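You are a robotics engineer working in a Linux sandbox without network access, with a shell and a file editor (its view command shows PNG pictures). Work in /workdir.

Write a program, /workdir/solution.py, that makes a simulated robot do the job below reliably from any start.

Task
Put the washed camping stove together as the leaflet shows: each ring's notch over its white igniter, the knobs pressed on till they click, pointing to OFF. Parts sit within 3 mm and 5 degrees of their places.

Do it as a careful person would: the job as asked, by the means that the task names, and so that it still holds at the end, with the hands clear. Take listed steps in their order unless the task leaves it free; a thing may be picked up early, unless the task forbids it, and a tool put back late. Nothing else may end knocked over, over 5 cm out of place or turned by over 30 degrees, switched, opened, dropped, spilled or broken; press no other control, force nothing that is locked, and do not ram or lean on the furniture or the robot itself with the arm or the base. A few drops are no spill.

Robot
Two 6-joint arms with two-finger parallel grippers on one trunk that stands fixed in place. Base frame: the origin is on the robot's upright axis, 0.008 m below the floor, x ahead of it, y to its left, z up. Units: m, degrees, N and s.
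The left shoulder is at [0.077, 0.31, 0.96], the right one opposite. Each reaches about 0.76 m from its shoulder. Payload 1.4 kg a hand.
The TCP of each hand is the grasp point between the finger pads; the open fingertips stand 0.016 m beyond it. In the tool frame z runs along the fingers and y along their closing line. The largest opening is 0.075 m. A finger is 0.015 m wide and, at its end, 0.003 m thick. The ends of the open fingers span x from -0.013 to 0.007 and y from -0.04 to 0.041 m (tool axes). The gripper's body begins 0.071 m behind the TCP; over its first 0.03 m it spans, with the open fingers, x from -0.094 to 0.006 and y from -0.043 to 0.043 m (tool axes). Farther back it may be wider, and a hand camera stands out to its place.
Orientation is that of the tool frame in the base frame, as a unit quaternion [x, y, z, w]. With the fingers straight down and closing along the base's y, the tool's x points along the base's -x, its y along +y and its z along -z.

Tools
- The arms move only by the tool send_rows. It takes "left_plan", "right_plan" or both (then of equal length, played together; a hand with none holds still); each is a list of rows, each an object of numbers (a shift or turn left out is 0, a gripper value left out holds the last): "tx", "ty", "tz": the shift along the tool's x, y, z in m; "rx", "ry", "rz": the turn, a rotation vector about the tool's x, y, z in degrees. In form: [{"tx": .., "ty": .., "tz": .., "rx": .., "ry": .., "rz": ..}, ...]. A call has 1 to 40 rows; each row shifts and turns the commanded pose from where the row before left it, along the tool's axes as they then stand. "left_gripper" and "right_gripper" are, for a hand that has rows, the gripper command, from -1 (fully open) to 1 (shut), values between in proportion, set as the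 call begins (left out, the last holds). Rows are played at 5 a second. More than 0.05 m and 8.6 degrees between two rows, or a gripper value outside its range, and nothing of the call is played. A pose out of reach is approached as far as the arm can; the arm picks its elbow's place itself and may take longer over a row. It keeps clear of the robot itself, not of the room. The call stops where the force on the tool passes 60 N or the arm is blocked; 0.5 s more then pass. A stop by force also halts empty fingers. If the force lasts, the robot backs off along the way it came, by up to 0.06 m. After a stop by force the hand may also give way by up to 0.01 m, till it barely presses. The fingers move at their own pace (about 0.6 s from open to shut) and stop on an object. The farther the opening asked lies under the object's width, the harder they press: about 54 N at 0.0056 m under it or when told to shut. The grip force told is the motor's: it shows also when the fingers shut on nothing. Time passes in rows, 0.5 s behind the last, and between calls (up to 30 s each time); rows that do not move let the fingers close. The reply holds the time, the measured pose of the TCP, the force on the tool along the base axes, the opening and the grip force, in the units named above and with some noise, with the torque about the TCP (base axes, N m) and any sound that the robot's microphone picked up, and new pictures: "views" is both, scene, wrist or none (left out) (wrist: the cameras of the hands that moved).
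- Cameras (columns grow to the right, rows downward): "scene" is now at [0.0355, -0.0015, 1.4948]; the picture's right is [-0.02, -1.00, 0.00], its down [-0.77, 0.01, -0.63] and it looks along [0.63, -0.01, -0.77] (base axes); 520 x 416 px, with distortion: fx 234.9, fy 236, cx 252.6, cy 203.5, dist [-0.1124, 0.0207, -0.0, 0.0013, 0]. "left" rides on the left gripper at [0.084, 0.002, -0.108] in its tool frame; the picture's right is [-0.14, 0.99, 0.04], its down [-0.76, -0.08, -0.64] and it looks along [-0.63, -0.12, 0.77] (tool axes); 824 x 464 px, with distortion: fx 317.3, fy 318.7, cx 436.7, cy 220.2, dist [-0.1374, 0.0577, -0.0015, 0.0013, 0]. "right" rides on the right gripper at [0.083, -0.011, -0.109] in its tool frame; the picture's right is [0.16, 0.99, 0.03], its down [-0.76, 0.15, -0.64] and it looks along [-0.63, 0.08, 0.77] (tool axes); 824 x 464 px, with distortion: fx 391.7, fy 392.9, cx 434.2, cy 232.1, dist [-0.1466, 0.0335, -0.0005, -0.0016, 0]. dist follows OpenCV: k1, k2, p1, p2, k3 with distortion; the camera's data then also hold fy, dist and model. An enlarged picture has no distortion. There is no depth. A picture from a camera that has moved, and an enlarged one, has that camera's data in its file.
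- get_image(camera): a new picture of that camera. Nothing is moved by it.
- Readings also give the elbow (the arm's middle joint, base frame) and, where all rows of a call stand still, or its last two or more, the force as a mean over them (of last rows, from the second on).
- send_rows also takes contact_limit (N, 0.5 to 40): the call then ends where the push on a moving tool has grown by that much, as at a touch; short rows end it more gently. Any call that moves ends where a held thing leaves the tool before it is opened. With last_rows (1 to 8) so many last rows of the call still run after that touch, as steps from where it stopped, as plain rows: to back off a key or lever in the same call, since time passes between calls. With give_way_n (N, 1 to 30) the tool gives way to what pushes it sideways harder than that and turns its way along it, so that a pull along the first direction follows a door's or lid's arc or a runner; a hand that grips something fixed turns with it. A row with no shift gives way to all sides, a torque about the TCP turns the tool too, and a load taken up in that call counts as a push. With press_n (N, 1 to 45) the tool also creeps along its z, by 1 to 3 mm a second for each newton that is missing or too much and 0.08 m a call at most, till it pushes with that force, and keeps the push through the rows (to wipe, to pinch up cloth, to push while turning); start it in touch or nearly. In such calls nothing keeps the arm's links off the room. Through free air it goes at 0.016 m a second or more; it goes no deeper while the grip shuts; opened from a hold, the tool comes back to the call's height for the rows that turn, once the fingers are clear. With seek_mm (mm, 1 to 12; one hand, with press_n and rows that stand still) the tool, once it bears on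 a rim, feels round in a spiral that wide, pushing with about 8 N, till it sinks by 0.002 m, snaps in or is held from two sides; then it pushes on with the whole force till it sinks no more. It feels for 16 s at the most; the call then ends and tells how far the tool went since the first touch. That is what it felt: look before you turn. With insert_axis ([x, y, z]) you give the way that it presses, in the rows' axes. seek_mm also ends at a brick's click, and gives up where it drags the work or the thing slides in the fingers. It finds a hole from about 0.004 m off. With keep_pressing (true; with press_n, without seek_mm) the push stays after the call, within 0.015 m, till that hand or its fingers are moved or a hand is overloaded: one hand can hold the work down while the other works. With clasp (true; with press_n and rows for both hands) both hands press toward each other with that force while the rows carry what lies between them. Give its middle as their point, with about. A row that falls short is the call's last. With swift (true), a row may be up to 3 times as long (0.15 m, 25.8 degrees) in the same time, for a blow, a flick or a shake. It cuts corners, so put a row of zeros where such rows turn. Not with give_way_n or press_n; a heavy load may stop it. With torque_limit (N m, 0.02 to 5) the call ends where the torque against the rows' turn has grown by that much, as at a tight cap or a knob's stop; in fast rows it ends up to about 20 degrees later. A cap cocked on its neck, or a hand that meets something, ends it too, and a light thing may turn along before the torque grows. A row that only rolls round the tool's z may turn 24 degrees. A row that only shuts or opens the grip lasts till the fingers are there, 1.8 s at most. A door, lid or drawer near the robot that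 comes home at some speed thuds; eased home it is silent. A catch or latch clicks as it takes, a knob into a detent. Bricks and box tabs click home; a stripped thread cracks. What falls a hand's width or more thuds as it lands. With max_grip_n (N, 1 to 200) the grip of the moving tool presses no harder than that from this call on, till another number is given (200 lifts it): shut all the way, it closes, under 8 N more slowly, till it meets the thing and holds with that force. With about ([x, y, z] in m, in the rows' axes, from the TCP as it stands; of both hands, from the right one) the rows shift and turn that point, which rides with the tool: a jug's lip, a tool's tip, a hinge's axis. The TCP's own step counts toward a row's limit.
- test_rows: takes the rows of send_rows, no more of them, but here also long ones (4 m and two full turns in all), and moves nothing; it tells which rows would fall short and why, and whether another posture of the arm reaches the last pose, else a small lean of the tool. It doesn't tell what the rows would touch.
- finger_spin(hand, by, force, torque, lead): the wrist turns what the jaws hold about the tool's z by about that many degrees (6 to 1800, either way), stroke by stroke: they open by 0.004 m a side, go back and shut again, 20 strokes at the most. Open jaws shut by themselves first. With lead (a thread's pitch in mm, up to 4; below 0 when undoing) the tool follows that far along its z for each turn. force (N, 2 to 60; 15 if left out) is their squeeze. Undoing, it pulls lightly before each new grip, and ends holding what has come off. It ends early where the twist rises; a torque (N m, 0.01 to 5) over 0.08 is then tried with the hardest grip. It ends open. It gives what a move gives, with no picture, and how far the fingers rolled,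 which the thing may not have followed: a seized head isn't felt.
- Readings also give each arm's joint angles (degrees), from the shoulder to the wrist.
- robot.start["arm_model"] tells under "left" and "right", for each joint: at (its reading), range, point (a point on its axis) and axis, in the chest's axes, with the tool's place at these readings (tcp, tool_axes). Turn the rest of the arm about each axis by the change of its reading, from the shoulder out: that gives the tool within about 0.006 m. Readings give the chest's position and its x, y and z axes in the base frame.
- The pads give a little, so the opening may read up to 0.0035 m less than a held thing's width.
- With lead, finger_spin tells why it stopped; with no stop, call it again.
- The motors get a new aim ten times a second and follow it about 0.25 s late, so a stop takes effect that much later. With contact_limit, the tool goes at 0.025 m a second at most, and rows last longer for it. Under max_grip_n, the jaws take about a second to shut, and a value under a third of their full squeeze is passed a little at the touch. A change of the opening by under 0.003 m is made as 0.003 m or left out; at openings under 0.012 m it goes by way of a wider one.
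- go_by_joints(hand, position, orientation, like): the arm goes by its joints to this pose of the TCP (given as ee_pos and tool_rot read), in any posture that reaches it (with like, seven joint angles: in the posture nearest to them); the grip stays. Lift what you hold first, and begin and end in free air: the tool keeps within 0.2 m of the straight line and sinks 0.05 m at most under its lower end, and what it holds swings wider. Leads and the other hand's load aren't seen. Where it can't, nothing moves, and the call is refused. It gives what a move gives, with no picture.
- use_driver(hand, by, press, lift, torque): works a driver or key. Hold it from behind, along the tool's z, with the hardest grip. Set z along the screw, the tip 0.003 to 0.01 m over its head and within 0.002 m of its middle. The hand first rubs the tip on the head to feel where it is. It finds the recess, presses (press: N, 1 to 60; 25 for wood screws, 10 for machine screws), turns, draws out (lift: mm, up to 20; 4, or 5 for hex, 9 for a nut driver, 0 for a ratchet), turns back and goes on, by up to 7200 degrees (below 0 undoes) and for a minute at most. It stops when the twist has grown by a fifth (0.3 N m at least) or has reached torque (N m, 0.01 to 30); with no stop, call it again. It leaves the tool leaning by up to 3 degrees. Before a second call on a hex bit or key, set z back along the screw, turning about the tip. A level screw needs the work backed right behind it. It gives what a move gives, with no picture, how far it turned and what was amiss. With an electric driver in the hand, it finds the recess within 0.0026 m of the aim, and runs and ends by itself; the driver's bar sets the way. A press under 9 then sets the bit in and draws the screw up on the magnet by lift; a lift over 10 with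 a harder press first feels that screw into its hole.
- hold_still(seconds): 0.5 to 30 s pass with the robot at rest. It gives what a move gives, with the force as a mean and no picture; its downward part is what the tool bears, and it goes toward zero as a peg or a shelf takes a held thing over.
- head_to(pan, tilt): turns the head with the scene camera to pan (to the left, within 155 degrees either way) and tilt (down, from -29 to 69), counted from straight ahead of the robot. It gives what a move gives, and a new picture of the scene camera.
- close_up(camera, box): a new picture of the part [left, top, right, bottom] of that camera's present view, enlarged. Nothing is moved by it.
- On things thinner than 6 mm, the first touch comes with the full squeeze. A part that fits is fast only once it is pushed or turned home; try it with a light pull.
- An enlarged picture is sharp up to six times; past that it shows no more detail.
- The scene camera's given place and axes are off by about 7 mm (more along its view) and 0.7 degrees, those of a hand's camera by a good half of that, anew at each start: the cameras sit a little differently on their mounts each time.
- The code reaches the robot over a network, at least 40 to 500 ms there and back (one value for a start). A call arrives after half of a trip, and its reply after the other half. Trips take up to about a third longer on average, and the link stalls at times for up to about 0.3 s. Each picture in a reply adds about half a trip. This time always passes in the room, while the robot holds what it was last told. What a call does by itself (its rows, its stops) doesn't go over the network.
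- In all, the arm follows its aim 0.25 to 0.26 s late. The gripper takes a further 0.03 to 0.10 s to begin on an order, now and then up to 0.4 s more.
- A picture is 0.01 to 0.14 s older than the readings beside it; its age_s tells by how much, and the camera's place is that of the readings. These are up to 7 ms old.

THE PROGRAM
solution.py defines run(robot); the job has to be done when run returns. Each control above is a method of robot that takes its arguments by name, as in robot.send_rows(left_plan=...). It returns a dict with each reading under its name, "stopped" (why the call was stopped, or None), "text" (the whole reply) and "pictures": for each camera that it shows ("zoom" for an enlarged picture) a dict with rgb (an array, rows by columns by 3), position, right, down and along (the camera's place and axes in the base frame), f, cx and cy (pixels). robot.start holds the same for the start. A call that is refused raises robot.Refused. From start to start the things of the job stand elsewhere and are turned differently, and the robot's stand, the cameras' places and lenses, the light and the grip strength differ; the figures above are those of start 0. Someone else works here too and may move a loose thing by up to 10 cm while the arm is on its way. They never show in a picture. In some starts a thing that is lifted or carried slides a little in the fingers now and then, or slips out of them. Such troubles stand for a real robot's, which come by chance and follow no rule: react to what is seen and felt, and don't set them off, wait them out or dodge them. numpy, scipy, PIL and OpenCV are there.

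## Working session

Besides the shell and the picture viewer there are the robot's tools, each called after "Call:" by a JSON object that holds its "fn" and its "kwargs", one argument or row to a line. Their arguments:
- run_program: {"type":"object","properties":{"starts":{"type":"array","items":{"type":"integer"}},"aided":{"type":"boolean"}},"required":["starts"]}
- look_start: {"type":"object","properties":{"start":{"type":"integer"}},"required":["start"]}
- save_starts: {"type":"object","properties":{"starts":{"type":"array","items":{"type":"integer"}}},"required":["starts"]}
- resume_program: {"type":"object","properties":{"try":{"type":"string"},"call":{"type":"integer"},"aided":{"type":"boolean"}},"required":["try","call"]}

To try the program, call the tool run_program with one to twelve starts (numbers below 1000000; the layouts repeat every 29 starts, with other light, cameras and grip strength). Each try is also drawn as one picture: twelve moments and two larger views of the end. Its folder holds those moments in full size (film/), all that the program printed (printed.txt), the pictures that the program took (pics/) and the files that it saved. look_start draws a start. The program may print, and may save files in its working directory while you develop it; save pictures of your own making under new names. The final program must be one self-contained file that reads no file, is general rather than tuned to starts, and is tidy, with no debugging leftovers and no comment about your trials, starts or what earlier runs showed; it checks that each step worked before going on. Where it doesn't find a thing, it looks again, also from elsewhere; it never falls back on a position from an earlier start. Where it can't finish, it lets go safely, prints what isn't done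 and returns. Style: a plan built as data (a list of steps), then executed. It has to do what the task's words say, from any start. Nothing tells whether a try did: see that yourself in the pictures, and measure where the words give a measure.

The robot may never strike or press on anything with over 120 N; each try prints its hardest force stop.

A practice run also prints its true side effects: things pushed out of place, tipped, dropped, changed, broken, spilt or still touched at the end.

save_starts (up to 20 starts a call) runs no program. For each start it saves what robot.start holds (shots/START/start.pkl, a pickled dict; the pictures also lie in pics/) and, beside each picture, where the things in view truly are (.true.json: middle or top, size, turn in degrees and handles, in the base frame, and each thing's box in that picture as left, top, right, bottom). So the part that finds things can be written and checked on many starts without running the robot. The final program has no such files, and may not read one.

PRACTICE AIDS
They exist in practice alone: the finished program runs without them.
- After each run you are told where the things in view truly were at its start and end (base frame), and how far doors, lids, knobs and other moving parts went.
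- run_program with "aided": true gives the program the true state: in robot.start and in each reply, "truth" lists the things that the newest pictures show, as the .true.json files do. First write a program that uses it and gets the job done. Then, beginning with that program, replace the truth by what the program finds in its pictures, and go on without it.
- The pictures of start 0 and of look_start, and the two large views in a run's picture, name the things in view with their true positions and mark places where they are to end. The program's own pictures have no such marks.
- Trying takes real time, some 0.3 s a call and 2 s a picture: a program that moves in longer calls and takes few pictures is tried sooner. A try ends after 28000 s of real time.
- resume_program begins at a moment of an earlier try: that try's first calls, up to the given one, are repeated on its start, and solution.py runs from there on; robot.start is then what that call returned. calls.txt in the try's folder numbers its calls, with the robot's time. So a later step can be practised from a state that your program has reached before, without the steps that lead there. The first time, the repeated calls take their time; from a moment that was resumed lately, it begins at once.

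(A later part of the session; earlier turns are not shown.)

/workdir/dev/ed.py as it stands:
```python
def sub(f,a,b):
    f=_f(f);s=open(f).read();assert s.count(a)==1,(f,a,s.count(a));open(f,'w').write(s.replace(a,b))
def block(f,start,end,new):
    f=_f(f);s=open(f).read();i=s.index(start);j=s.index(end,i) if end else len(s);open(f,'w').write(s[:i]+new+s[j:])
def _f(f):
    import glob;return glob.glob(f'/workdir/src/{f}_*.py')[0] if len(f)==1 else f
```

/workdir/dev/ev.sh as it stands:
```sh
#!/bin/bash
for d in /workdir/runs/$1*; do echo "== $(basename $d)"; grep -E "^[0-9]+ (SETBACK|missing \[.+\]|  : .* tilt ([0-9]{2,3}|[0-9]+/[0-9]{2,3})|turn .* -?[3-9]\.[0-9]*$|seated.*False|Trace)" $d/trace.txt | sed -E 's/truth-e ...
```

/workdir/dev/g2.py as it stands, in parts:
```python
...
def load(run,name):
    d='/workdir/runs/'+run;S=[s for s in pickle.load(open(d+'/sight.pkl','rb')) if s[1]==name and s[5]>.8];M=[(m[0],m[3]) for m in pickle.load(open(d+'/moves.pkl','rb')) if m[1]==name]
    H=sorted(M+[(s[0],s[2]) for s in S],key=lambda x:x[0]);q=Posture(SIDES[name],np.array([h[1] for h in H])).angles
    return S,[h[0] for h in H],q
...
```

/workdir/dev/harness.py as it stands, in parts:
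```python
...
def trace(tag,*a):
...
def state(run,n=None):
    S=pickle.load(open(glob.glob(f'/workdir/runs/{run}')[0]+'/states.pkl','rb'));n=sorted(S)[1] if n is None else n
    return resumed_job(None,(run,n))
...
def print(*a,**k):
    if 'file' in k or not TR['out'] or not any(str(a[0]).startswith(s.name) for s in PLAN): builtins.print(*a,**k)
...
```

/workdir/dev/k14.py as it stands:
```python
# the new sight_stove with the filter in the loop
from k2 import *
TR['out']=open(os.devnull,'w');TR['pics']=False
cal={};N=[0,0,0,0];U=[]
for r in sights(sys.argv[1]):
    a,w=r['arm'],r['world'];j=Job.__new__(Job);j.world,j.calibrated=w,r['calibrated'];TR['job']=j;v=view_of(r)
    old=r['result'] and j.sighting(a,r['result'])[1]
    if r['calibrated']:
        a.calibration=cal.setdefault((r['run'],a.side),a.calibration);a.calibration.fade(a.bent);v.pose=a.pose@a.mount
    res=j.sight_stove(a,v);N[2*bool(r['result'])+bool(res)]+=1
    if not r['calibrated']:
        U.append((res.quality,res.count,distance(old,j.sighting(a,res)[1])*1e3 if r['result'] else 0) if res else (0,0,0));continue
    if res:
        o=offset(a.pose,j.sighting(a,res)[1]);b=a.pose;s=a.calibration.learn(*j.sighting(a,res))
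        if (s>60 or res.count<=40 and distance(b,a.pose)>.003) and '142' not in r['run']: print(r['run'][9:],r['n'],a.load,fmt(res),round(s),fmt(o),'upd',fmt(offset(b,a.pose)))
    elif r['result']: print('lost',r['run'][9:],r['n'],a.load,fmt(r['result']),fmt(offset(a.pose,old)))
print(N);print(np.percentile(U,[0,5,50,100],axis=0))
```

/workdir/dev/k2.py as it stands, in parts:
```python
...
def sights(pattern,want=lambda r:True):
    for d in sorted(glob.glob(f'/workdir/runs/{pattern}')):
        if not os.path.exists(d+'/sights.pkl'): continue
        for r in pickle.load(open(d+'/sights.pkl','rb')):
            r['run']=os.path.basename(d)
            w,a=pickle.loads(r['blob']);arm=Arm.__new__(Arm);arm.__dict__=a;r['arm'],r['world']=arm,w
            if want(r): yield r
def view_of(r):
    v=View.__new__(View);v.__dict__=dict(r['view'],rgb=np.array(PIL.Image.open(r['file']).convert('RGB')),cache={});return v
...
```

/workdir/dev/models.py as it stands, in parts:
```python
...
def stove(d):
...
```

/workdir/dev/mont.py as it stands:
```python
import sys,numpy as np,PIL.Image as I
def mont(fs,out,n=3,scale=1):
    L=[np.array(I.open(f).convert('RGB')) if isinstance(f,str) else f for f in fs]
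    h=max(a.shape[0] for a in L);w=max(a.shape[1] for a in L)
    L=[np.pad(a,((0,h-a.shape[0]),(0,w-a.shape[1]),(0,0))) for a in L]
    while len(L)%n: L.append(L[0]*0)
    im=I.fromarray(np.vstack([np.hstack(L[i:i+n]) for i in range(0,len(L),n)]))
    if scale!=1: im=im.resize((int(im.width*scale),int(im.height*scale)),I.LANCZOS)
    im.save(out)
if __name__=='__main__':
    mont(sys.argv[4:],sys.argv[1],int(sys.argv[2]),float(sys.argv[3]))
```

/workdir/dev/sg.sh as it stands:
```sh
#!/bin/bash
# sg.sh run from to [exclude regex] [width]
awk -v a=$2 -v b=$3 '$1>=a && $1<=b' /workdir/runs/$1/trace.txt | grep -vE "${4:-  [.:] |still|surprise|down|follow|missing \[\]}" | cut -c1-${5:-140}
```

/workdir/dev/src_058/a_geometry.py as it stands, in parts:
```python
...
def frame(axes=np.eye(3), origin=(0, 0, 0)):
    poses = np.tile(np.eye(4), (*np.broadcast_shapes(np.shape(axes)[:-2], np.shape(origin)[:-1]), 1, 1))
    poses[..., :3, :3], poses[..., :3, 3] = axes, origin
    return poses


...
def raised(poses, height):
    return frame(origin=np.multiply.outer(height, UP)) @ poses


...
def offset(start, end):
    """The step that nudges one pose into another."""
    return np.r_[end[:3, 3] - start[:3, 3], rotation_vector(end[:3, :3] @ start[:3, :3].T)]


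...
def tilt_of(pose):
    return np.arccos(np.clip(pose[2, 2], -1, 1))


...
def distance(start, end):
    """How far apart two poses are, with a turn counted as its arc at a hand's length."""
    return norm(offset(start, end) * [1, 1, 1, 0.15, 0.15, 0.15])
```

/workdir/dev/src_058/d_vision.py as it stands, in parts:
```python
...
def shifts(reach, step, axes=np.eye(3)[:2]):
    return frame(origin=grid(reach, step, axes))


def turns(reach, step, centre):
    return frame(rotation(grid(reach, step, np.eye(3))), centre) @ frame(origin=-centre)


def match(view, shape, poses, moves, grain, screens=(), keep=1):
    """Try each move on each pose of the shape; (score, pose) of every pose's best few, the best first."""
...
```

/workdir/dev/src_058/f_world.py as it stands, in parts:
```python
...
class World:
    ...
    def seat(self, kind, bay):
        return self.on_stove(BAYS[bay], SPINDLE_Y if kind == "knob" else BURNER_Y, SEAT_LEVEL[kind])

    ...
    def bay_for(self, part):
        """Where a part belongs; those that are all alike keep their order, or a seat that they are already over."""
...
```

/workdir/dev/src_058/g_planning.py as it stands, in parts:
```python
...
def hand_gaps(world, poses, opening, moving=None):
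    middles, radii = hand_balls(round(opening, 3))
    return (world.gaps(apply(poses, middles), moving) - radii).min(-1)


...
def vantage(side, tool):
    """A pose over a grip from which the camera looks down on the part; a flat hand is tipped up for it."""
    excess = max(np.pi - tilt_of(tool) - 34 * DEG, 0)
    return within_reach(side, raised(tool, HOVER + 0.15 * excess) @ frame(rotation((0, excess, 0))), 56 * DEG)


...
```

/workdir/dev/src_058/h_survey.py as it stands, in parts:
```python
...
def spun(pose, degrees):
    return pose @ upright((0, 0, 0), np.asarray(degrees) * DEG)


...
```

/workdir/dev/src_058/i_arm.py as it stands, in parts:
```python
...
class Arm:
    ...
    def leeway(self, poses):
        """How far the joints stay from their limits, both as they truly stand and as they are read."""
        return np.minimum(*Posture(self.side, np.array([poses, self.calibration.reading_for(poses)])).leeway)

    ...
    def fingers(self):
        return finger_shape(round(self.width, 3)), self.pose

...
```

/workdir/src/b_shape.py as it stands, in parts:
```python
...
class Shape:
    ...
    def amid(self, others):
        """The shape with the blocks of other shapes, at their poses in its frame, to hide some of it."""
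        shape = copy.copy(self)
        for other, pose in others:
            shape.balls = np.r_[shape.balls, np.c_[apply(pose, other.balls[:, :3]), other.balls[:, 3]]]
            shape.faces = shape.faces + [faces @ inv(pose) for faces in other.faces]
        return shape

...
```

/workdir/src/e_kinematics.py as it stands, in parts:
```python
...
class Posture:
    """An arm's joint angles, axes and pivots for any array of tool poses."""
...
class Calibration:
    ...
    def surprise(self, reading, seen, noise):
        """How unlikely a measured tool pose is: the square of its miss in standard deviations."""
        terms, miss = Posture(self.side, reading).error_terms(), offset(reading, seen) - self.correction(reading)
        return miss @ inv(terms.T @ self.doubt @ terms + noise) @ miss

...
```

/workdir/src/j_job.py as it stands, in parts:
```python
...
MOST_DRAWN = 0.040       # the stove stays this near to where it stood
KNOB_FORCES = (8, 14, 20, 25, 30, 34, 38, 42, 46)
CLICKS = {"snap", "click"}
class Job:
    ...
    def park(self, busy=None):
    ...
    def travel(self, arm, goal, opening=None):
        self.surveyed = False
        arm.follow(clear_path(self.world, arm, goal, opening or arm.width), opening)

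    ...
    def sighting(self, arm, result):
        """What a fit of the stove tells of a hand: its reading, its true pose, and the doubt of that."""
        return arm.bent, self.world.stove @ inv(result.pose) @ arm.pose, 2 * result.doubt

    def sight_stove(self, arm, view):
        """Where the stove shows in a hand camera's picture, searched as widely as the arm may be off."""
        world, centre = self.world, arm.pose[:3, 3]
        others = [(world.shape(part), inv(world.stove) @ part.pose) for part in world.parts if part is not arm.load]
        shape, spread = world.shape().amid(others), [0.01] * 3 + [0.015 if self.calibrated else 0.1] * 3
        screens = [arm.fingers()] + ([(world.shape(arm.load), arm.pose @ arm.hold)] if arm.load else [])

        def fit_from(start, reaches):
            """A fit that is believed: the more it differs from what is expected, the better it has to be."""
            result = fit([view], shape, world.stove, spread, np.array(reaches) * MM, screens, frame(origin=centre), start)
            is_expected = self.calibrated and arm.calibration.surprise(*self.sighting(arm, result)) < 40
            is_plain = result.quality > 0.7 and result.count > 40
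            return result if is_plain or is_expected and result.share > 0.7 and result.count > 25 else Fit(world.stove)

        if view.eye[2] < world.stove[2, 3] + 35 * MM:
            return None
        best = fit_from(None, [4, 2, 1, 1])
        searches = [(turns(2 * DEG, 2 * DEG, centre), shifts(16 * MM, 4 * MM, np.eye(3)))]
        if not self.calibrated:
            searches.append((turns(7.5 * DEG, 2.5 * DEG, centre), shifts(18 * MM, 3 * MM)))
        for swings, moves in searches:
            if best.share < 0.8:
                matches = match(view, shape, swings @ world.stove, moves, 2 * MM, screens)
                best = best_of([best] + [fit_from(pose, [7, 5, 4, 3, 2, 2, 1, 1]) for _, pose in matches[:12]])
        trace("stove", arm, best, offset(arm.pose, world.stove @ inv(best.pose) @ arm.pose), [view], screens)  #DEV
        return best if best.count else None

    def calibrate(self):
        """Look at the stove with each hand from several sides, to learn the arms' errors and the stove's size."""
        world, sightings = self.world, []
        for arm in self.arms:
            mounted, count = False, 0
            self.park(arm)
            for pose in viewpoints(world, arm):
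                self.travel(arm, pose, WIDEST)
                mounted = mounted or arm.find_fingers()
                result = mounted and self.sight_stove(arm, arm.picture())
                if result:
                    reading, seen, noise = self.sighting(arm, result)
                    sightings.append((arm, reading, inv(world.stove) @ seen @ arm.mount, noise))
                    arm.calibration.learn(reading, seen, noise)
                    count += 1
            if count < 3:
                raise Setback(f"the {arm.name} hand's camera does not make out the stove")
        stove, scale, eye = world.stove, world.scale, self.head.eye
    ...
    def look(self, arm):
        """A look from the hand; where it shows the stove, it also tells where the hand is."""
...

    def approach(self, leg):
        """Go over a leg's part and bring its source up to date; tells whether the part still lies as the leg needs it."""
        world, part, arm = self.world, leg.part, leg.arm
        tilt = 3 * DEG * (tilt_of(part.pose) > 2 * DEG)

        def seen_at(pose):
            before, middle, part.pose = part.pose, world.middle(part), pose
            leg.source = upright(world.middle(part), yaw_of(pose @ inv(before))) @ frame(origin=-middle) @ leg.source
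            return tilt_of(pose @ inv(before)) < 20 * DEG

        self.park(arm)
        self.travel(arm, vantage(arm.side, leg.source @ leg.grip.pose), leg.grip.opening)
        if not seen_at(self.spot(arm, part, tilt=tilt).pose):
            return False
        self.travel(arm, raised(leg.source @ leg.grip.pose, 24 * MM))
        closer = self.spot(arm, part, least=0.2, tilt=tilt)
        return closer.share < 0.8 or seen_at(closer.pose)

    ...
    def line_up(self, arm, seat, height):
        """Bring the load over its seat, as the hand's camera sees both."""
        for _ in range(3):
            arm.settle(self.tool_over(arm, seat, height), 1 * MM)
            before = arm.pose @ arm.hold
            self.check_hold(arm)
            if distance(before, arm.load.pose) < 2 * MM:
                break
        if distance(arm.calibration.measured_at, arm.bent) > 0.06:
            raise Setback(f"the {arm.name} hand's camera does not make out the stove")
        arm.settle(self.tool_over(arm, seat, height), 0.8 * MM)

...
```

```bash
cd /workdir/dev && cat > k15.py <<'E'
from k2 import *
TR['out']=open(os.devnull,'w');TR['pics']=False
for r in sights('05[28]*',lambda r:not r['calibrated']):
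    a,w=r['arm'],r['world'];j=Job.__new__(Job);j.world,j.calibrated=w,False;TR['job']=j;v=view_of(r)
    res=j.sight_stove(a,v);o=r['result']
    if not(res and o) or distance(res.pose,o.pose)>.001 or res.quality<.76: print(r['run'],r['n'],a.name,*[x and fmt(x)+fmt(offset(a.pose,j.sighting(a,x)[1])) for x in(o,res)])
E
python k15.py; cd ..; dev/sg.sh 058_start148 655 740 "  [.:] |still|surprise|down|follow|missing \[\]|margin|lead" 118 | sed 's/truth-est.*//'
```

```text
052_start50 15 left [sh 0.91 q 0.75 n 335](-3.2 0.1 1.0 -0.2 -0.0 -0.1) [sh 0.91 q 0.75 n 334](-3.1 0.1 1.0 -0.2 -0.0 -0.1)
052_start50 17 left [sh 0.91 q 0.75 n 342](-0.4 -0.2 -0.8 0.0 0.1 0.1) [sh 0.90 q 0.75 n 341](-0.4 -0.2 -0.8 0.0 0.1 0.1)
052_start50 31 right [sh 0.93 q 0.76 n 232](0.1 -1.7 -0.4 0.1 0.1 -0.1) [sh 0.93 q 0.76 n 232](0.1 -1.7 -0.4 0.1 0.1 -0.1)
052_start58 29 right [sh 0.90 q 0.75 n 252](5.1 -6.0 1.7 0.4 -0.0 0.1) [sh 0.90 q 0.74 n 252](5.1 -6.0 1.7 0.4 -0.0 0.1)
052_start58 37 right [sh 0.83 q 0.72 n 222](-2.1 4.5 2.5 -0.2 0.2 0.0) [sh 0.94 q 0.85 n 253](-0.5 6.1 0.6 -0.2 0.0 0.1)
052_start66 20 left [sh 0.77 q 0.70 n 276](2.1 -5.6 -3.7 0.4 0.0 0.2) [sh 0.94 q 0.85 n 339](-2.8 -6.0 -0.6 0.2 0.1 -0.2)
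052_start81 12 left [sh 0.90 q 0.75 n 306](5.3 10.5 1.5 -0.1 0.1 1.6) [sh 0.90 q 0.75 n 306](5.3 10.5 1.5 -0.1 0.1 1.6)
052_start81 16 left [sh 0.90 q 0.70 n 240](4.1 4.4 -0.3 -0.3 0.4 0.1) [sh 0.90 q 0.70 n 240](4.1 4.4 -0.3 -0.3 0.4 0.1)
052_start81 28 right [sh 0.90 q 0.71 n 224](2.9 -7.7 -3.6 0.9 0.8 0.1) [sh 0.91 q 0.71 n 226](2.9 -7.7 -3.6 0.9 0.8 0.1)
052_start81 32 right [sh 0.81 q 0.67 n 228](4.1 -2.8 3.9 -0.2 0.1 -0.0) None
058_start148 16 left [sh 0.84 q 0.72 n 289](-0.2 1.7 -3.8 0.2 0.0 0.2) [sh 0.85 q 0.72 n 291](-0.2 1.7 -3.8 0.2 0.0 0.2)
058_start174 12 left [sh 0.89 q 0.76 n 309](14.0 -5.2 -2.1 -1.2 -0.5 -0.9) [sh 0.86 q 0.73 n 298](13.6 -5.3 -1.3 -1.1 -0.5 -0.8)
058_start174 30 right [sh 0.80 q 0.68 n 213](4.0 -0.8 -5.2 0.2 0.4 0.1) [sh 0.95 q 0.80 n 249](0.3 -1.1 -4.0 0.1 0.3 -0.0)
058_start174 32 right [sh 0.89 q 0.73 n 225](2.8 -2.4 1.4 0.3 0.0 0.1) [sh 0.89 q 0.73 n 225](2.8 -2.4 1.4 0.3 0.0 0.1)
656 leg support 2 right lean 60 w 7.9 open 34 head -0 from [ 0.76 -0.13] to [ 0.71 -0.15] last False
658 stove R [sh 0.89 q 0.71 n 110] (0.4 1.6 -0.7 0.2 -0.1 -0.2)
659 spot support [sh 0.90 q 0.85 n 158] moved (-0.7 1.0 1.2 0.1 -0.0 0.1) 
661 spot support [sh 0.86 q 0.77 n 154] moved (0.6 -1.9 0.3 -0.1 0.1 -0.2) 
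666 width 0.013 0.007909
666 SETBACK the fingers have not closed squarely on the support
678 leg support 2 right lean 55 w 7.9 open 20 head -0 from [ 0.74 -0.1 ] to [0.69 0.05] last True
680 stove R [sh 0.77 q 0.56 n 56] (-3.0 1.6 -0.8 0.1 -0.0 -0.2)
681 spot support [sh 0.88 q 0.82 n 152] moved (-2.2 1.7 1.3 0.1 0.1 0.1) 
683 spot support [sh 0.85 q 0.74 n 139] moved (5.8 6.1 2.9 0.2 -0.4 0.5) 
692 width 0.0083 0.007909
697 hold support [sh 0.70 q 0.63 n 98] moved (-0.8 -1.4 -6.2 -5.8 3.9 0.2) 
697 rose 0.01943
699 stove R [sh 0.00 q 0.00 n 0] (0.0 0.0 -0.0 -0.0 0.0 -0.0)
699 hold support [sh 0.78 q 0.73 n 134] moved (-15.6 -0.6 -20.5 -1.9 18.7 1.1) 
699 SETBACK the support has slid too far in the fingers
702 stove R [sh 0.36 q 0.25 n 63] (-15.0 -6.6 0.0 -1.9 -2.8 -1.2)
714 leg support 2 right lean 50 w 7.9 open 34 head -0 from [ 0.74 -0.13] to [0.69 0.05] last True
716 stove R [sh 0.98 q 0.87 n 41] (-1.0 -0.0 1.4 -0.1 0.1 -0.1)
717 spot support [sh 0.93 q 0.89 n 163] moved (-1.0 0.8 1.6 0.1 0.0 0.1) 
719 spot support [sh 0.91 q 0.88 n 164] moved (0.8 -0.8 0.2 -0.0 -0.0 -0.1) 
727 width 0.0083 0.007909
731 hold support [sh 0.83 q 0.79 n 118] moved (2.0 0.1 0.4 0.0 -0.1 -0.2) 
731 rose 0.0268
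733 stove R [sh 0.61 q 0.53 n 65] (-4.0 -4.2 -3.3 -1.2 0.5 -0.8)
733 hold support [sh 0.85 q 0.80 n 121] moved (0.1 0.0 -0.0 -0.0 0.0 -0.0) 
735 stove R [sh 0.94 q 0.81 n 60] (-0.7 -0.7 -1.3 0.2 -0.0 0.1)
735 hold support [sh 0.76 q 0.71 n 109] moved (-0.1 -0.0 -0.0 -0.0 0.0 -0.0) 
```

```bash
cd /workdir/dev && python - <<'E'
from ed import *
sub('j','''            is_plain = result.quality > 0.7 and result.count > 40
''','''            is_plain = result.count > 40 and result.share > 0.7 + 6 / result.count
''')
sub('j','''            if best.share < 0.8:
''','''            if best.share < 0.85:
''')
sub('j','''        self.park(arm)
        self.travel(arm, vantage(arm.side, leg.source @ leg.grip.pose), leg.grip.opening)
''','''        self.park(arm)
        if part.tries > PLAIN_TRIES:
            self.rehearse(leg)
        self.travel(arm, vantage(arm.side, leg.source @ leg.grip.pose), leg.grip.opening)
''')
sub('j','''    def approach(self, leg):''','''    def rehearse(self, leg):
        """Learn how far the arm is off at the end of a leg, while no load blocks the view."""
        tool = leg.goal @ leg.grip.pose
        for pose in (vantage(leg.arm.side, tool), raised(tool, HOVER)):
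            self.travel(leg.arm, pose, leg.grip.opening)
            self.look(leg.arm)

    def approach(self, leg):''')
sub('j','''        if distance(arm.calibration.measured_at, arm.bent) > 0.06:''','''        if distance(arm.calibration.measured_at, arm.bent) > 0.06 and arm.load.tries <= PLAIN_TRIES:''')
sub('j','''KNOB_FORCES =''','''PLAIN_TRIES = 2          # at fitting a part; later ones are rehearsed with an empty hand
KNOB_FORCES =''')
E
time (python k14.py '052*' >/tmp/a & python k14.py '058*' > /tmp/b; wait); cat /tmp/a /tmp/b; echo "058_start121 564" > resume.txt; grep -n "^564\|^550" ../runs/058_start12[12]/calls.txt | cut -c1-150
```

```text
65 473 support [sh 0.89 q 0.73 n 89] 68 (8.1 1.5 1.0 -0.1 0.2 0.7) upd (5.4 1.4 1.4 -0.1 -0.2 0.3)
65 475 support [sh 0.96 q 0.87 n 87] 87 (5.2 2.6 -0.4 0.1 0.0 1.0) upd (4.3 3.0 -0.4 -0.0 -0.1 0.7)
65 523 None [sh 0.96 q 0.85 n 123] 62 (3.7 1.2 -0.5 0.0 0.0 0.7) upd (3.0 1.5 -0.3 -0.1 -0.1 0.5)
67 56 None [sh 0.85 q 0.72 n 48] 502 (-10.2 -10.3 -12.8 0.2 -2.5 1.7) upd (-3.7 -6.6 -12.5 -0.3 -2.2 0.8)
67 67 small ring [sh 0.90 q 0.73 n 88] 492 (3.2 6.4 12.2 0.2 2.2 -0.6) upd (3.4 6.2 11.8 0.3 2.1 -0.5)
lost 69 107 None [sh 0.71 q 0.54 n 63] (-9.8 -7.0 2.9 -0.2 0.3 -1.2)
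[358, 90, 1, 1034]
[[  0.67 176.     0.  ]
 [  0.76 215.3    0.  ]
 [  0.86 290.5    0.01]
 [  0.92 388.     5.89]]
120 126 medium ring [sh 0.92 q 0.78 n 242] 61 (1.7 -1.7 -0.4 0.0 0.0 -0.3) upd (1.6 -1.7 -0.3 0.0 0.0 -0.3)
lost 122 54 None [sh 0.73 q 0.53 n 67] (-6.7 7.3 1.3 -0.6 -0.1 -2.9)
148 733 support [sh 0.92 q 0.81 n 69] 87 (-3.0 -8.4 -4.0 0.1 0.4 -0.5) upd (-2.5 -8.1 -3.7 -0.1 0.5 -0.5)
[415, 157, 1, 1027]
[[  0.73 155.     0.  ]
 [  0.79 216.15   0.  ]
 [  0.85 286.     0.01]
 [  0.92 375.     3.94]]
../runs/058_start121/calls.txt:550:550 731.3 s send_rows
../runs/058_start121/calls.txt:564:564 748.3 s close_up
../runs/058_start122/calls.txt:550:550 712.4 s close_up
../runs/058_start122/calls.txt:564:564 742.0 s close_up
real	4m20.443s
user	8m21.398s
sys	0m9.017s
```

```bash
cd /workdir/dev && python - <<'E'
from ed import *
block('j','    def sight_stove(self','    def calibrate(self','''    def sight_stove(self, arm, view):
        """Where the stove shows in a hand camera's picture, searched as widely as the arm may be off."""
        world, centre = self.world, arm.pose[:3, 3]
        others = [(world.shape(part), inv(world.stove) @ part.pose) for part in world.parts if part is not arm.load]
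        shape, spread = world.shape().amid(others), [0.01] * 3 + [0.015 if self.calibrated else 0.1] * 3
        screens = [arm.fingers()] + ([(world.shape(arm.load), arm.pose @ arm.hold)] if arm.load else [])

        def fit_from(start, reaches):
            return fit([view], shape, world.stove, spread, np.array(reaches) * MM, screens, frame(origin=centre), start)

        def merit(result):
            """Above zero if a fit is to be believed: the less it was expected, the more edges have to bear it out."""
            if result.count <= (25 if self.calibrated else 80):
                return -np.inf
            return result.count * (result.share - 0.7) - 0.65 * arm.calibration.surprise(*self.sighting(arm, result)) ** 0.5

        if view.eye[2] < world.stove[2, 3] + 35 * MM:
            return None
        best = fit_from(None, [4, 2, 1, 1])
        searches = [(turns(2 * DEG, 2 * DEG, centre), shifts(16 * MM, 4 * MM, np.eye(3)))]
        if not self.calibrated:
            searches.append((turns(7.5 * DEG, 2.5 * DEG, centre), shifts(18 * MM, 3 * MM)))
        for swings, moves in searches:
            if best.share < 0.85 or merit(best) < 0:
                matches = match(view, shape, swings @ world.stove, moves, 2 * MM, screens)
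                best = max([best] + [fit_from(pose, [7, 5, 4, 3, 2, 2, 1, 1]) for _, pose in matches[:12]], key=merit)
        trace("stove", arm, best, offset(arm.pose, world.stove @ inv(best.pose) @ arm.pose), [view], screens)  #DEV
        return best if merit(best) > 0 else None

''')
E
sed -i "s/s>60 or res.count<=40 and distance(b,a.pose)>.003/s>60 or distance(b,a.pose)>.004/" k14.py
time (python k14.py '052*' >/tmp/a & python k14.py '058*' > /tmp/b; wait); cat /tmp/a /tmp/b
```

```text
65 473 support [sh 0.89 q 0.73 n 89] 68 (8.1 1.6 0.9 -0.1 0.2 0.7) upd (5.4 1.4 1.4 -0.1 -0.2 0.3)
65 475 support [sh 0.96 q 0.87 n 87] 87 (5.2 2.6 -0.4 0.1 0.0 1.0) upd (4.3 3.0 -0.4 -0.0 -0.1 0.7)
65 523 None [sh 0.96 q 0.85 n 123] 62 (3.7 1.2 -0.5 0.0 0.0 0.7) upd (3.1 1.5 -0.3 -0.1 -0.1 0.5)
lost 69 107 None [sh 0.71 q 0.54 n 63] (-9.8 -7.0 2.9 -0.2 0.3 -1.2)
lost 69 110 None [sh 0.71 q 0.55 n 64] (-10.8 -11.6 3.7 -0.2 0.5 -1.1)
[360, 88, 2, 1033]
[[  0.67 176.     0.  ]
 [  0.76 215.3    0.  ]
 [  0.86 290.5    0.01]
 [  0.92 388.     5.87]]
120 126 medium ring [sh 0.92 q 0.78 n 242] 61 (1.7 -1.7 -0.4 0.0 0.0 -0.3) upd (1.6 -1.7 -0.3 0.0 0.0 -0.3)
121 589 support [sh 0.97 q 0.82 n 43] 40 (-4.7 -1.5 -2.5 0.3 0.3 0.0) upd (-4.4 -1.3 -2.6 0.2 0.3 -0.1)
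121 677 support [sh 0.99 q 0.87 n 44] 40 (-4.1 -2.0 -1.1 0.2 0.2 0.2) upd (-3.8 -0.9 -0.9 -0.1 0.3 0.0)
121 774 support [sh 1.00 q 0.88 n 48] 38 (-4.9 -2.1 -1.5 0.2 0.2 0.1) upd (-4.5 -1.0 -1.2 -0.0 0.3 0.0)
121 818 support [sh 0.99 q 0.88 n 48] 33 (-4.4 -2.0 -1.4 0.2 0.2 0.1) upd (-3.9 -1.0 -1.2 -0.0 0.3 0.0)
lost 122 54 None [sh 0.73 q 0.53 n 67] (-6.7 7.3 1.3 -0.6 -0.1 -2.9)
lost 122 57 None [sh 0.70 q 0.51 n 62] (-2.8 6.5 -1.8 0.2 -0.2 -1.8)
148 733 support [sh 0.92 q 0.81 n 69] 87 (-3.0 -8.4 -4.0 0.1 0.4 -0.5) upd (-2.5 -8.1 -3.7 -0.1 0.5 -0.5)
148 735 support [sh 0.94 q 0.81 n 79] 55 (1.0 4.7 1.2 0.2 -0.4 0.4) upd (0.8 4.8 1.4 0.2 -0.3 0.3)
[420, 152, 2, 1026]
[[  0.73 155.     0.  ]
 [  0.79 216.15   0.  ]
 [  0.85 286.     0.01]
 [  0.92 375.     3.94]]
real	4m19.564s
user	8m16.316s
sys	0m11.088s
```

Call:
{"fn": "resume_program", "kwargs": {
  "try": "058_start121",
  "call": 564,
  "aided": true
}}

```text
start 121: the program ran to its end; ended at 1074 s after 265 calls; force stops 0; side effects: none; picture: runs/059_start121/film.png
truly, at the start (base frame, m): medium burner ring middle [0.535, -0.291, 0.754], turned 179.0 degrees; medium burner cap middle [0.352, 0.496, 0.746], turned -176.0 degrees; pan support middle [0.5, 0.655, 0.764], turned 12.0 degrees; small burner ring middle [0.405, 0.064, 0.754], turned -39.0 degrees; small burner cap middle [0.41, -0.002, 0.746], turned 77.0 degrees; pan support middle [0.663, 0.691, 0.764], turned -166.0 degrees; large burner ring middle [0.462, -0.155, 0.754], turned 1.0 degrees; large burner cap middle [0.411, 0.179, 0.746], turned 142.0 degrees; pan support middle [0.709, -0.172, 0.764], turned -6.0 degrees; stove knob middle [0.514, 0.525, 0.754], turned -23.0 degrees; stove knob middle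 [0.368, 0.391, 0.754], turned -2.0 degrees; stove knob middle [0.446, -0.067, 0.754], turned -168.0 degrees; camping stove middle [0.596, 0.221, 0.781], turned -76.0 degrees
truly, at the end (base frame, m): medium burner ring middle [0.581, 0.389, 0.812], turned -76.0 degrees; medium burner cap middle [0.581, 0.389, 0.825], turned -131.0 degrees; pan support middle [0.581, 0.389, 0.821], turned 14.0 degrees; small burner ring middle [0.621, 0.227, 0.812], turned -76.0 degrees; small burner cap middle [0.622, 0.227, 0.825], turned 76.0 degrees; pan support middle [0.622, 0.226, 0.821], turned -166.0 degrees; large burner ring middle [0.66, 0.065, 0.812], turned -79.0 degrees; large burner cap middle [0.66, 0.065, 0.825], turned 81.0 degrees; pan support middle [0.66, 0.065, 0.821], turned 14.0 degrees; stove knob middle [0.454, 0.358, 0.819], turned -77.0 degrees; stove knob middle [0.495, 0.196, 0.819], turned -77.0 degrees; stove knob middle [0.535, 0.033, 0.819], turned -76.0 degrees
The stove is put together.
cpu 26
```

```bash
cd /workdir && echo "058_start122 550" > dev/resume.txt; dev/ev.sh 059; dev/sg.sh 058_start119 330 356 "  [.:] |still|surprise|follow|missing \[\]|margin|lead" 118 | sed 's/truth-est.*//'; echo;  dev/sg.sh 058_start119 440 470 "  [.:] |still|surprise|follow|missing \[\]|margin|lead|down" 118 | sed 's/truth-est.*//'; ls runs/058_start119/o3[345]*
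```

```text
== 059_start121
331 leg large cap 2 left lean 50 w 61.1 open 73 head -0 from [ 0.49 -0.04] to [0.69 0.04] last True
334 stove L [sh 0.97 q 0.84 n 168] (0.5 0.3 -0.3 0.0 -0.0 -0.1)
335 spot large cap [sh 0.92 q 0.84 n 46] moved (0.2 0.3 0.8 -0.0 -0.7 -0.0) 
338 spot large cap [sh 0.44 q 0.34 n 31] moved (-6.2 -1.3 1.6 0.5 -0.7 0.0) 
341 down (-0.7 0.6 6.9 0.7 0.5 -0.1) 0.0007599
342 down (0.3 -0.8 0.3 0.7 0.5 -0.1) 0.001079
346 width 0.0602 0.06114
351 hold large cap [sh 0.62 q 0.42 n 37] moved (0.1 -0.0 0.1 0.6 2.8 -0.1) 
351 rose 0.03055
353 stove L [sh 0.98 q 0.86 n 54] (-0.4 2.5 0.6 0.0 0.1 0.2)
354 hold large cap [sh 0.79 q 0.52 n 53] moved (0.2 -0.1 0.7 -0.9 -2.1 0.0) 
354 SETBACK the large cap has slid too far in the fingers

440 leg large cap 2 left lean 50 w 61.1 open 73 head -0 from [ 0.5  -0.04] to [0.69 0.04] last True
443 stove L [sh 0.93 q 0.81 n 117] (0.6 0.2 -0.4 0.1 0.0 -0.1)
444 spot large cap [sh 0.93 q 0.83 n 50] moved (0.2 -0.1 0.7 -0.0 -0.6 -0.0) 
447 spot large cap [sh 0.51 q 0.37 n 36] moved (-2.9 0.7 0.7 -0.4 -1.2 -0.0) 
453 width 0.0598 0.06114
458 hold large cap [sh 0.46 q 0.25 n 31] moved (-0.7 -0.2 0.5 -0.9 -1.0 -0.0) 
458 rose 0.02855
460 stove L [sh 1.00 q 0.89 n 49] (-0.9 1.9 0.8 -0.0 0.1 0.1)
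461 hold large cap [sh 0.78 q 0.54 n 52] moved (0.6 -0.0 0.5 -0.9 -1.8 -0.0) 
470 stove L [sh 1.00 q 0.87 n 55] (-2.3 0.1 0.7 0.2 0.0 0.5)
runs/058_start119/o335_spot.jpg
runs/058_start119/o338_spot.jpg
runs/058_start119/o351_hold.jpg
runs/058_start119/o354_hold.jpg
```

Call:
{"fn": "resume_program", "kwargs": {
  "try": "058_start122",
  "call": 550,
  "aided": true
}}

```text
start 122: the program ran to its end; ended at 1134 s after 344 calls; force stops 0; side effects: none; picture: runs/060_start122/film.png
truly, at the start (base frame, m): medium burner ring middle [0.499, -0.262, 0.744], turned -81.0 degrees; medium burner cap middle [0.425, -0.378, 0.736], turned -94.0 degrees; pan support middle [0.524, 0.483, 0.754], turned -157.0 degrees; small burner ring middle [0.41, -0.138, 0.744], turned 130.0 degrees; small burner cap middle [0.39, 0.023, 0.736], turned 71.0 degrees; pan support middle [0.784, 0.384, 0.754], turned -102.0 degrees; large burner ring middle [0.395, -0.295, 0.744], turned 0.0 degrees; large burner cap middle [0.431, 0.27, 0.736], turned -15.0 degrees; pan support middle [0.744, -0.294, 0.754], turned 8.0 degrees; stove knob middle [0.438, 0.334, 0.744], turned -29.0 degrees; stove knob middle [0.453, 0.197, 0.744], turned -163.0 degrees; stove knob middle [0.335, -0.398, 0.744], turned 133.0 degrees; camping stove middle [0.62, 0.063, 0.77], turned -100.0 degrees
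truly, at the end (base frame, m): medium burner ring middle [0.672, 0.218, 0.8], turned -100.0 degrees; medium burner cap middle [0.672, 0.218, 0.812], turned 47.0 degrees; pan support middle [0.67, 0.217, 0.808], turned 170.0 degrees; small burner ring middle [0.643, 0.058, 0.8], turned -100.0 degrees; small burner cap middle [0.642, 0.058, 0.812], turned 32.0 degrees; pan support middle [0.643, 0.059, 0.808], turned -100.0 degrees; large burner ring middle [0.616, -0.1, 0.8], turned -100.0 degrees; large burner cap middle [0.615, -0.099, 0.812], turned -58.0 degrees; pan support middle [0.615, -0.1, 0.808], turned -9.0 degrees; stove knob middle [0.548, 0.239, 0.806], turned -100.0 degrees; stove knob middle [0.52, 0.08, 0.806], turned -100.0 degrees; stove knob middle [0.493, -0.079, 0.806], turned -98.0 degrees
The stove is put together.
cpu 22
```

```bash
cd /workdir/dev && cat > k16.py <<'E'
from lib import *
for d in sorted(glob.glob('/workdir/runs/0[45]*')):
  if not os.path.exists(d+'/trace.txt') or not os.path.exists(d+'/states.pkl') or d[14:17]<'047': continue
  for l in open(d+'/trace.txt'):
    if 'slid too far' in l:
        try:
            n=int(l.split()[0]);j=state(os.path.basename(d),n);w=j.world;a=next(a for a in j.arms if a.load);S=w.seat(a.load.kind,w.bay_for(a.load))
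        except Exception as e: continue
        k=SYMMETRY[a.load.kind];S=min((spun(S,360/k*i) for i in range(k)),key=lambda s:distance(s,a.pose@a.hold));T=S@inv(a.hold)
        print(d[14:],n,a.load,'lean',round(180-tilt_of(T)/DEG,1),'leeway',round(a.leeway(T)/DEG,1),(Posture(a.side,T).angles/DEG).round(),'gap',round(float(hand_gaps(w,T,a.width+.005,a.load))*1e3,1))
E
python k16.py
```

```text
051_start32 601 support lean 96.6 leeway 7.9 [ 38.  71.  84. -72. -29.  -3.] gap -24.3
051_start34 501 support lean 76.1 leeway 31.2 [-17.  37. 124. -55.  30.  -8.] gap -14.2
051_start34 587 support lean 102.4 leeway -23.1 [ -19.   59.  125. -109.   32.    8.] gap -87.6
051_start34 644 support lean 72.8 leeway 37.5 [-16.  34. 123. -47.  29. -10.] gap -4.7
051_start34 683 support lean 99.8 leeway -18.4 [ -19.   56.  127. -104.   33.    6.] gap -81.3
052_start67 516 support lean 76.0 leeway 27.8 [-28.  37. 125. -55.  33. -10.] gap -12.7
054_start84 667 support lean 106.3 leeway 3.1 [ 41.  85.  68. -83. -35. -12.] gap -82.3
058_start119 354 large cap lean 47.7 leeway -3.1 [-22.  74.  32.  27.  -1.   0.] gap 1.0
058_start148 392 large cap lean 47.9 leeway -3.8 [-22.  70.  36.  26.  -1.   2.] gap 0.9
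058_start148 498 large cap lean 48.0 leeway -5.5 [-22.  71.  35.  26.  -1.   1.] gap 1.0
058_start148 699 support lean 80.8 leeway 35.1 [ 39.  59.  86. -43. -32.   6.] gap -3.6
```

```bash
cd /workdir && ls && wc -l src/* && grep -n "def " src/j_job.py && grep -n "slid too far" -B40 -A10 src/j_job.py | head -150
```

```text
dev
pics
runs
shots
solution.py
src
start0
v
     6 src/_doc.txt
    97 src/a_geometry.py
   106 src/b_shape.py
   119 src/c_models.py
   246 src/d_vision.py
   119 src/e_kinematics.py
   168 src/f_world.py
   326 src/g_planning.py
   303 src/h_survey.py
   182 src/i_arm.py
   539 src/j_job.py
  2211 total
15:    def __init__(self, robot):
26:    def park(self, busy=None):
35:    def travel(self, arm, goal, opening=None):
41:    def find_stove(self):
55:    def sighting(self, arm, result):
59:    def sight_stove(self, arm, view):
66:        def fit_from(start, reaches):
69:        def merit(result):
88:    def calibrate(self):
107:        def misfit(factor):
122:    def is_there(self, look, part):
137:    def lose(self, part):
143:    def recover(self, find, kinds=OUTLINES):
151:    def survey(self):
173:    def take_stock(self, look):
182:    def has_next_part(self):
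186:    def search(self):
188:        def finders():
209:    def look(self, arm):
218:    def close_view(self, look, part, border=10 * MM):
222:    def spot(self, arm, part, least=0.55, tilt=0.0):
234:    def check_hold(self, arm, lead=0.25):
247:    def check_ring(self, arm, bay):
257:    def close_on(self, arm, width, thing, slack=0.0):
263:    def rehearse(self, leg):
270:    def approach(self, leg):
275:        def seen_at(pose):
290:    def grasp(self, leg):
305:    def lift(self, arm):
320:    def can_stand(self, arm, goal):
325:    def tool_over(self, arm, seat, height):
330:    def line_up(self, arm, seat, height):
342:    def insert(self, arm, part, seat):
363:    def click(self, arm):
375:    def release(self, arm, opening):
381:    def put_down(self, arm, place, tool):
389:    def carry(self, leg):
406:    def fit_part(self, part):
430:    def fit_next(self, kind):
431:        def rank(part):
438:    def let_go(self):
455:    def overreach(self):
465:    def is_in_reach(self):
468:    def draw_stove(self):
496:def fitting(name, kind):
517:def attempt(step, job):
526:def run(robot):
530:    def is_due(step):
287-        closer = self.spot(arm, part, least=0.2, tilt=tilt)
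288-        return closer.share < 0.8 or seen_at(closer.pose)
289-
290-    def grasp(self, leg):
291-        part, arm, grip = leg.part, leg.arm, leg.grip
292-        tool, askew = leg.source @ grip.pose, norm((leg.source - part.pose)[:3, 2])
293-        arm.settle(raised(tool, 18 * MM), 1.5 * MM)
294-        short = arm.lower(tool, 10 * MM)
295-        if short > (6 if part.is_tumbled else 3) * MM:
296-            raise Setback(f"the fingers don't get down to the {part}")
297-        arm.settle(raised(tool, max(short - 2 * MM, 0)), 1.5 * MM)
298-        part.bay = None
299-        self.close_on(arm, grip.width, part, slack=grip.width * max(askew - 0.4, 0) / 2)
300-        hold = inv(arm.pose) @ leg.source
301-        hold[1, 3] = 0
302-        arm.load, arm.hold, arm.weight, arm.sounds = part, hold, WEIGHT[part.kind], []
303-        self.taken_at = None
304-
305-    def lift(self, arm):
306-        """Raise what has just been grasped; tells whether it came up."""
307-        if (way := way_out(self.world, arm.load)).any():
308-            arm.drag(way)
309-        freed = arm.pose
310-        self.taken_at = freed @ arm.hold, freed
311-        for count, height in enumerate([HOVER / 5] + [HOVER] * 5):
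312-            if count > 2 and (arm.pose - freed)[2, 3] > HOVER / 2:
313-                break
314-            arm.follow([raised(freed, height)], pace=0.01)
315-            arm.weigh(height / HOVER)
316-        self.check_hold(arm)
317-        trace("rose", (arm.pose - freed)[2, 3])  #DEV
318-        return (arm.pose - freed)[2, 3] > HOVER / 4
319-
320-    def can_stand(self, arm, goal):
321-        """Whether the hand can bring its load to a pose, the way that it now lies in the fingers."""
322-        tool = goal @ inv(arm.hold)
323-        return arm.leeway(tool) > -2 * DEG and hand_gaps(self.world, tool, arm.width + 5 * MM, arm.load) > -3 * MM
324-
325-    def tool_over(self, arm, seat, height):
326-        if not self.can_stand(arm, seat):
327:            raise Setback(f"the {arm.load} has slid too far in the fingers")
328-        return raised(seat, height) @ inv(arm.hold)
329-
330-    def line_up(self, arm, seat, height):
331-        """Bring the load over its seat, as the hand's camera sees both."""
332-        for _ in range(3):
333-            arm.settle(self.tool_over(arm, seat, height), 1 * MM)
334-            before = arm.pose @ arm.hold
335-            self.check_hold(arm)
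336-            if distance(before, arm.load.pose) < 2 * MM:
337-                break
```

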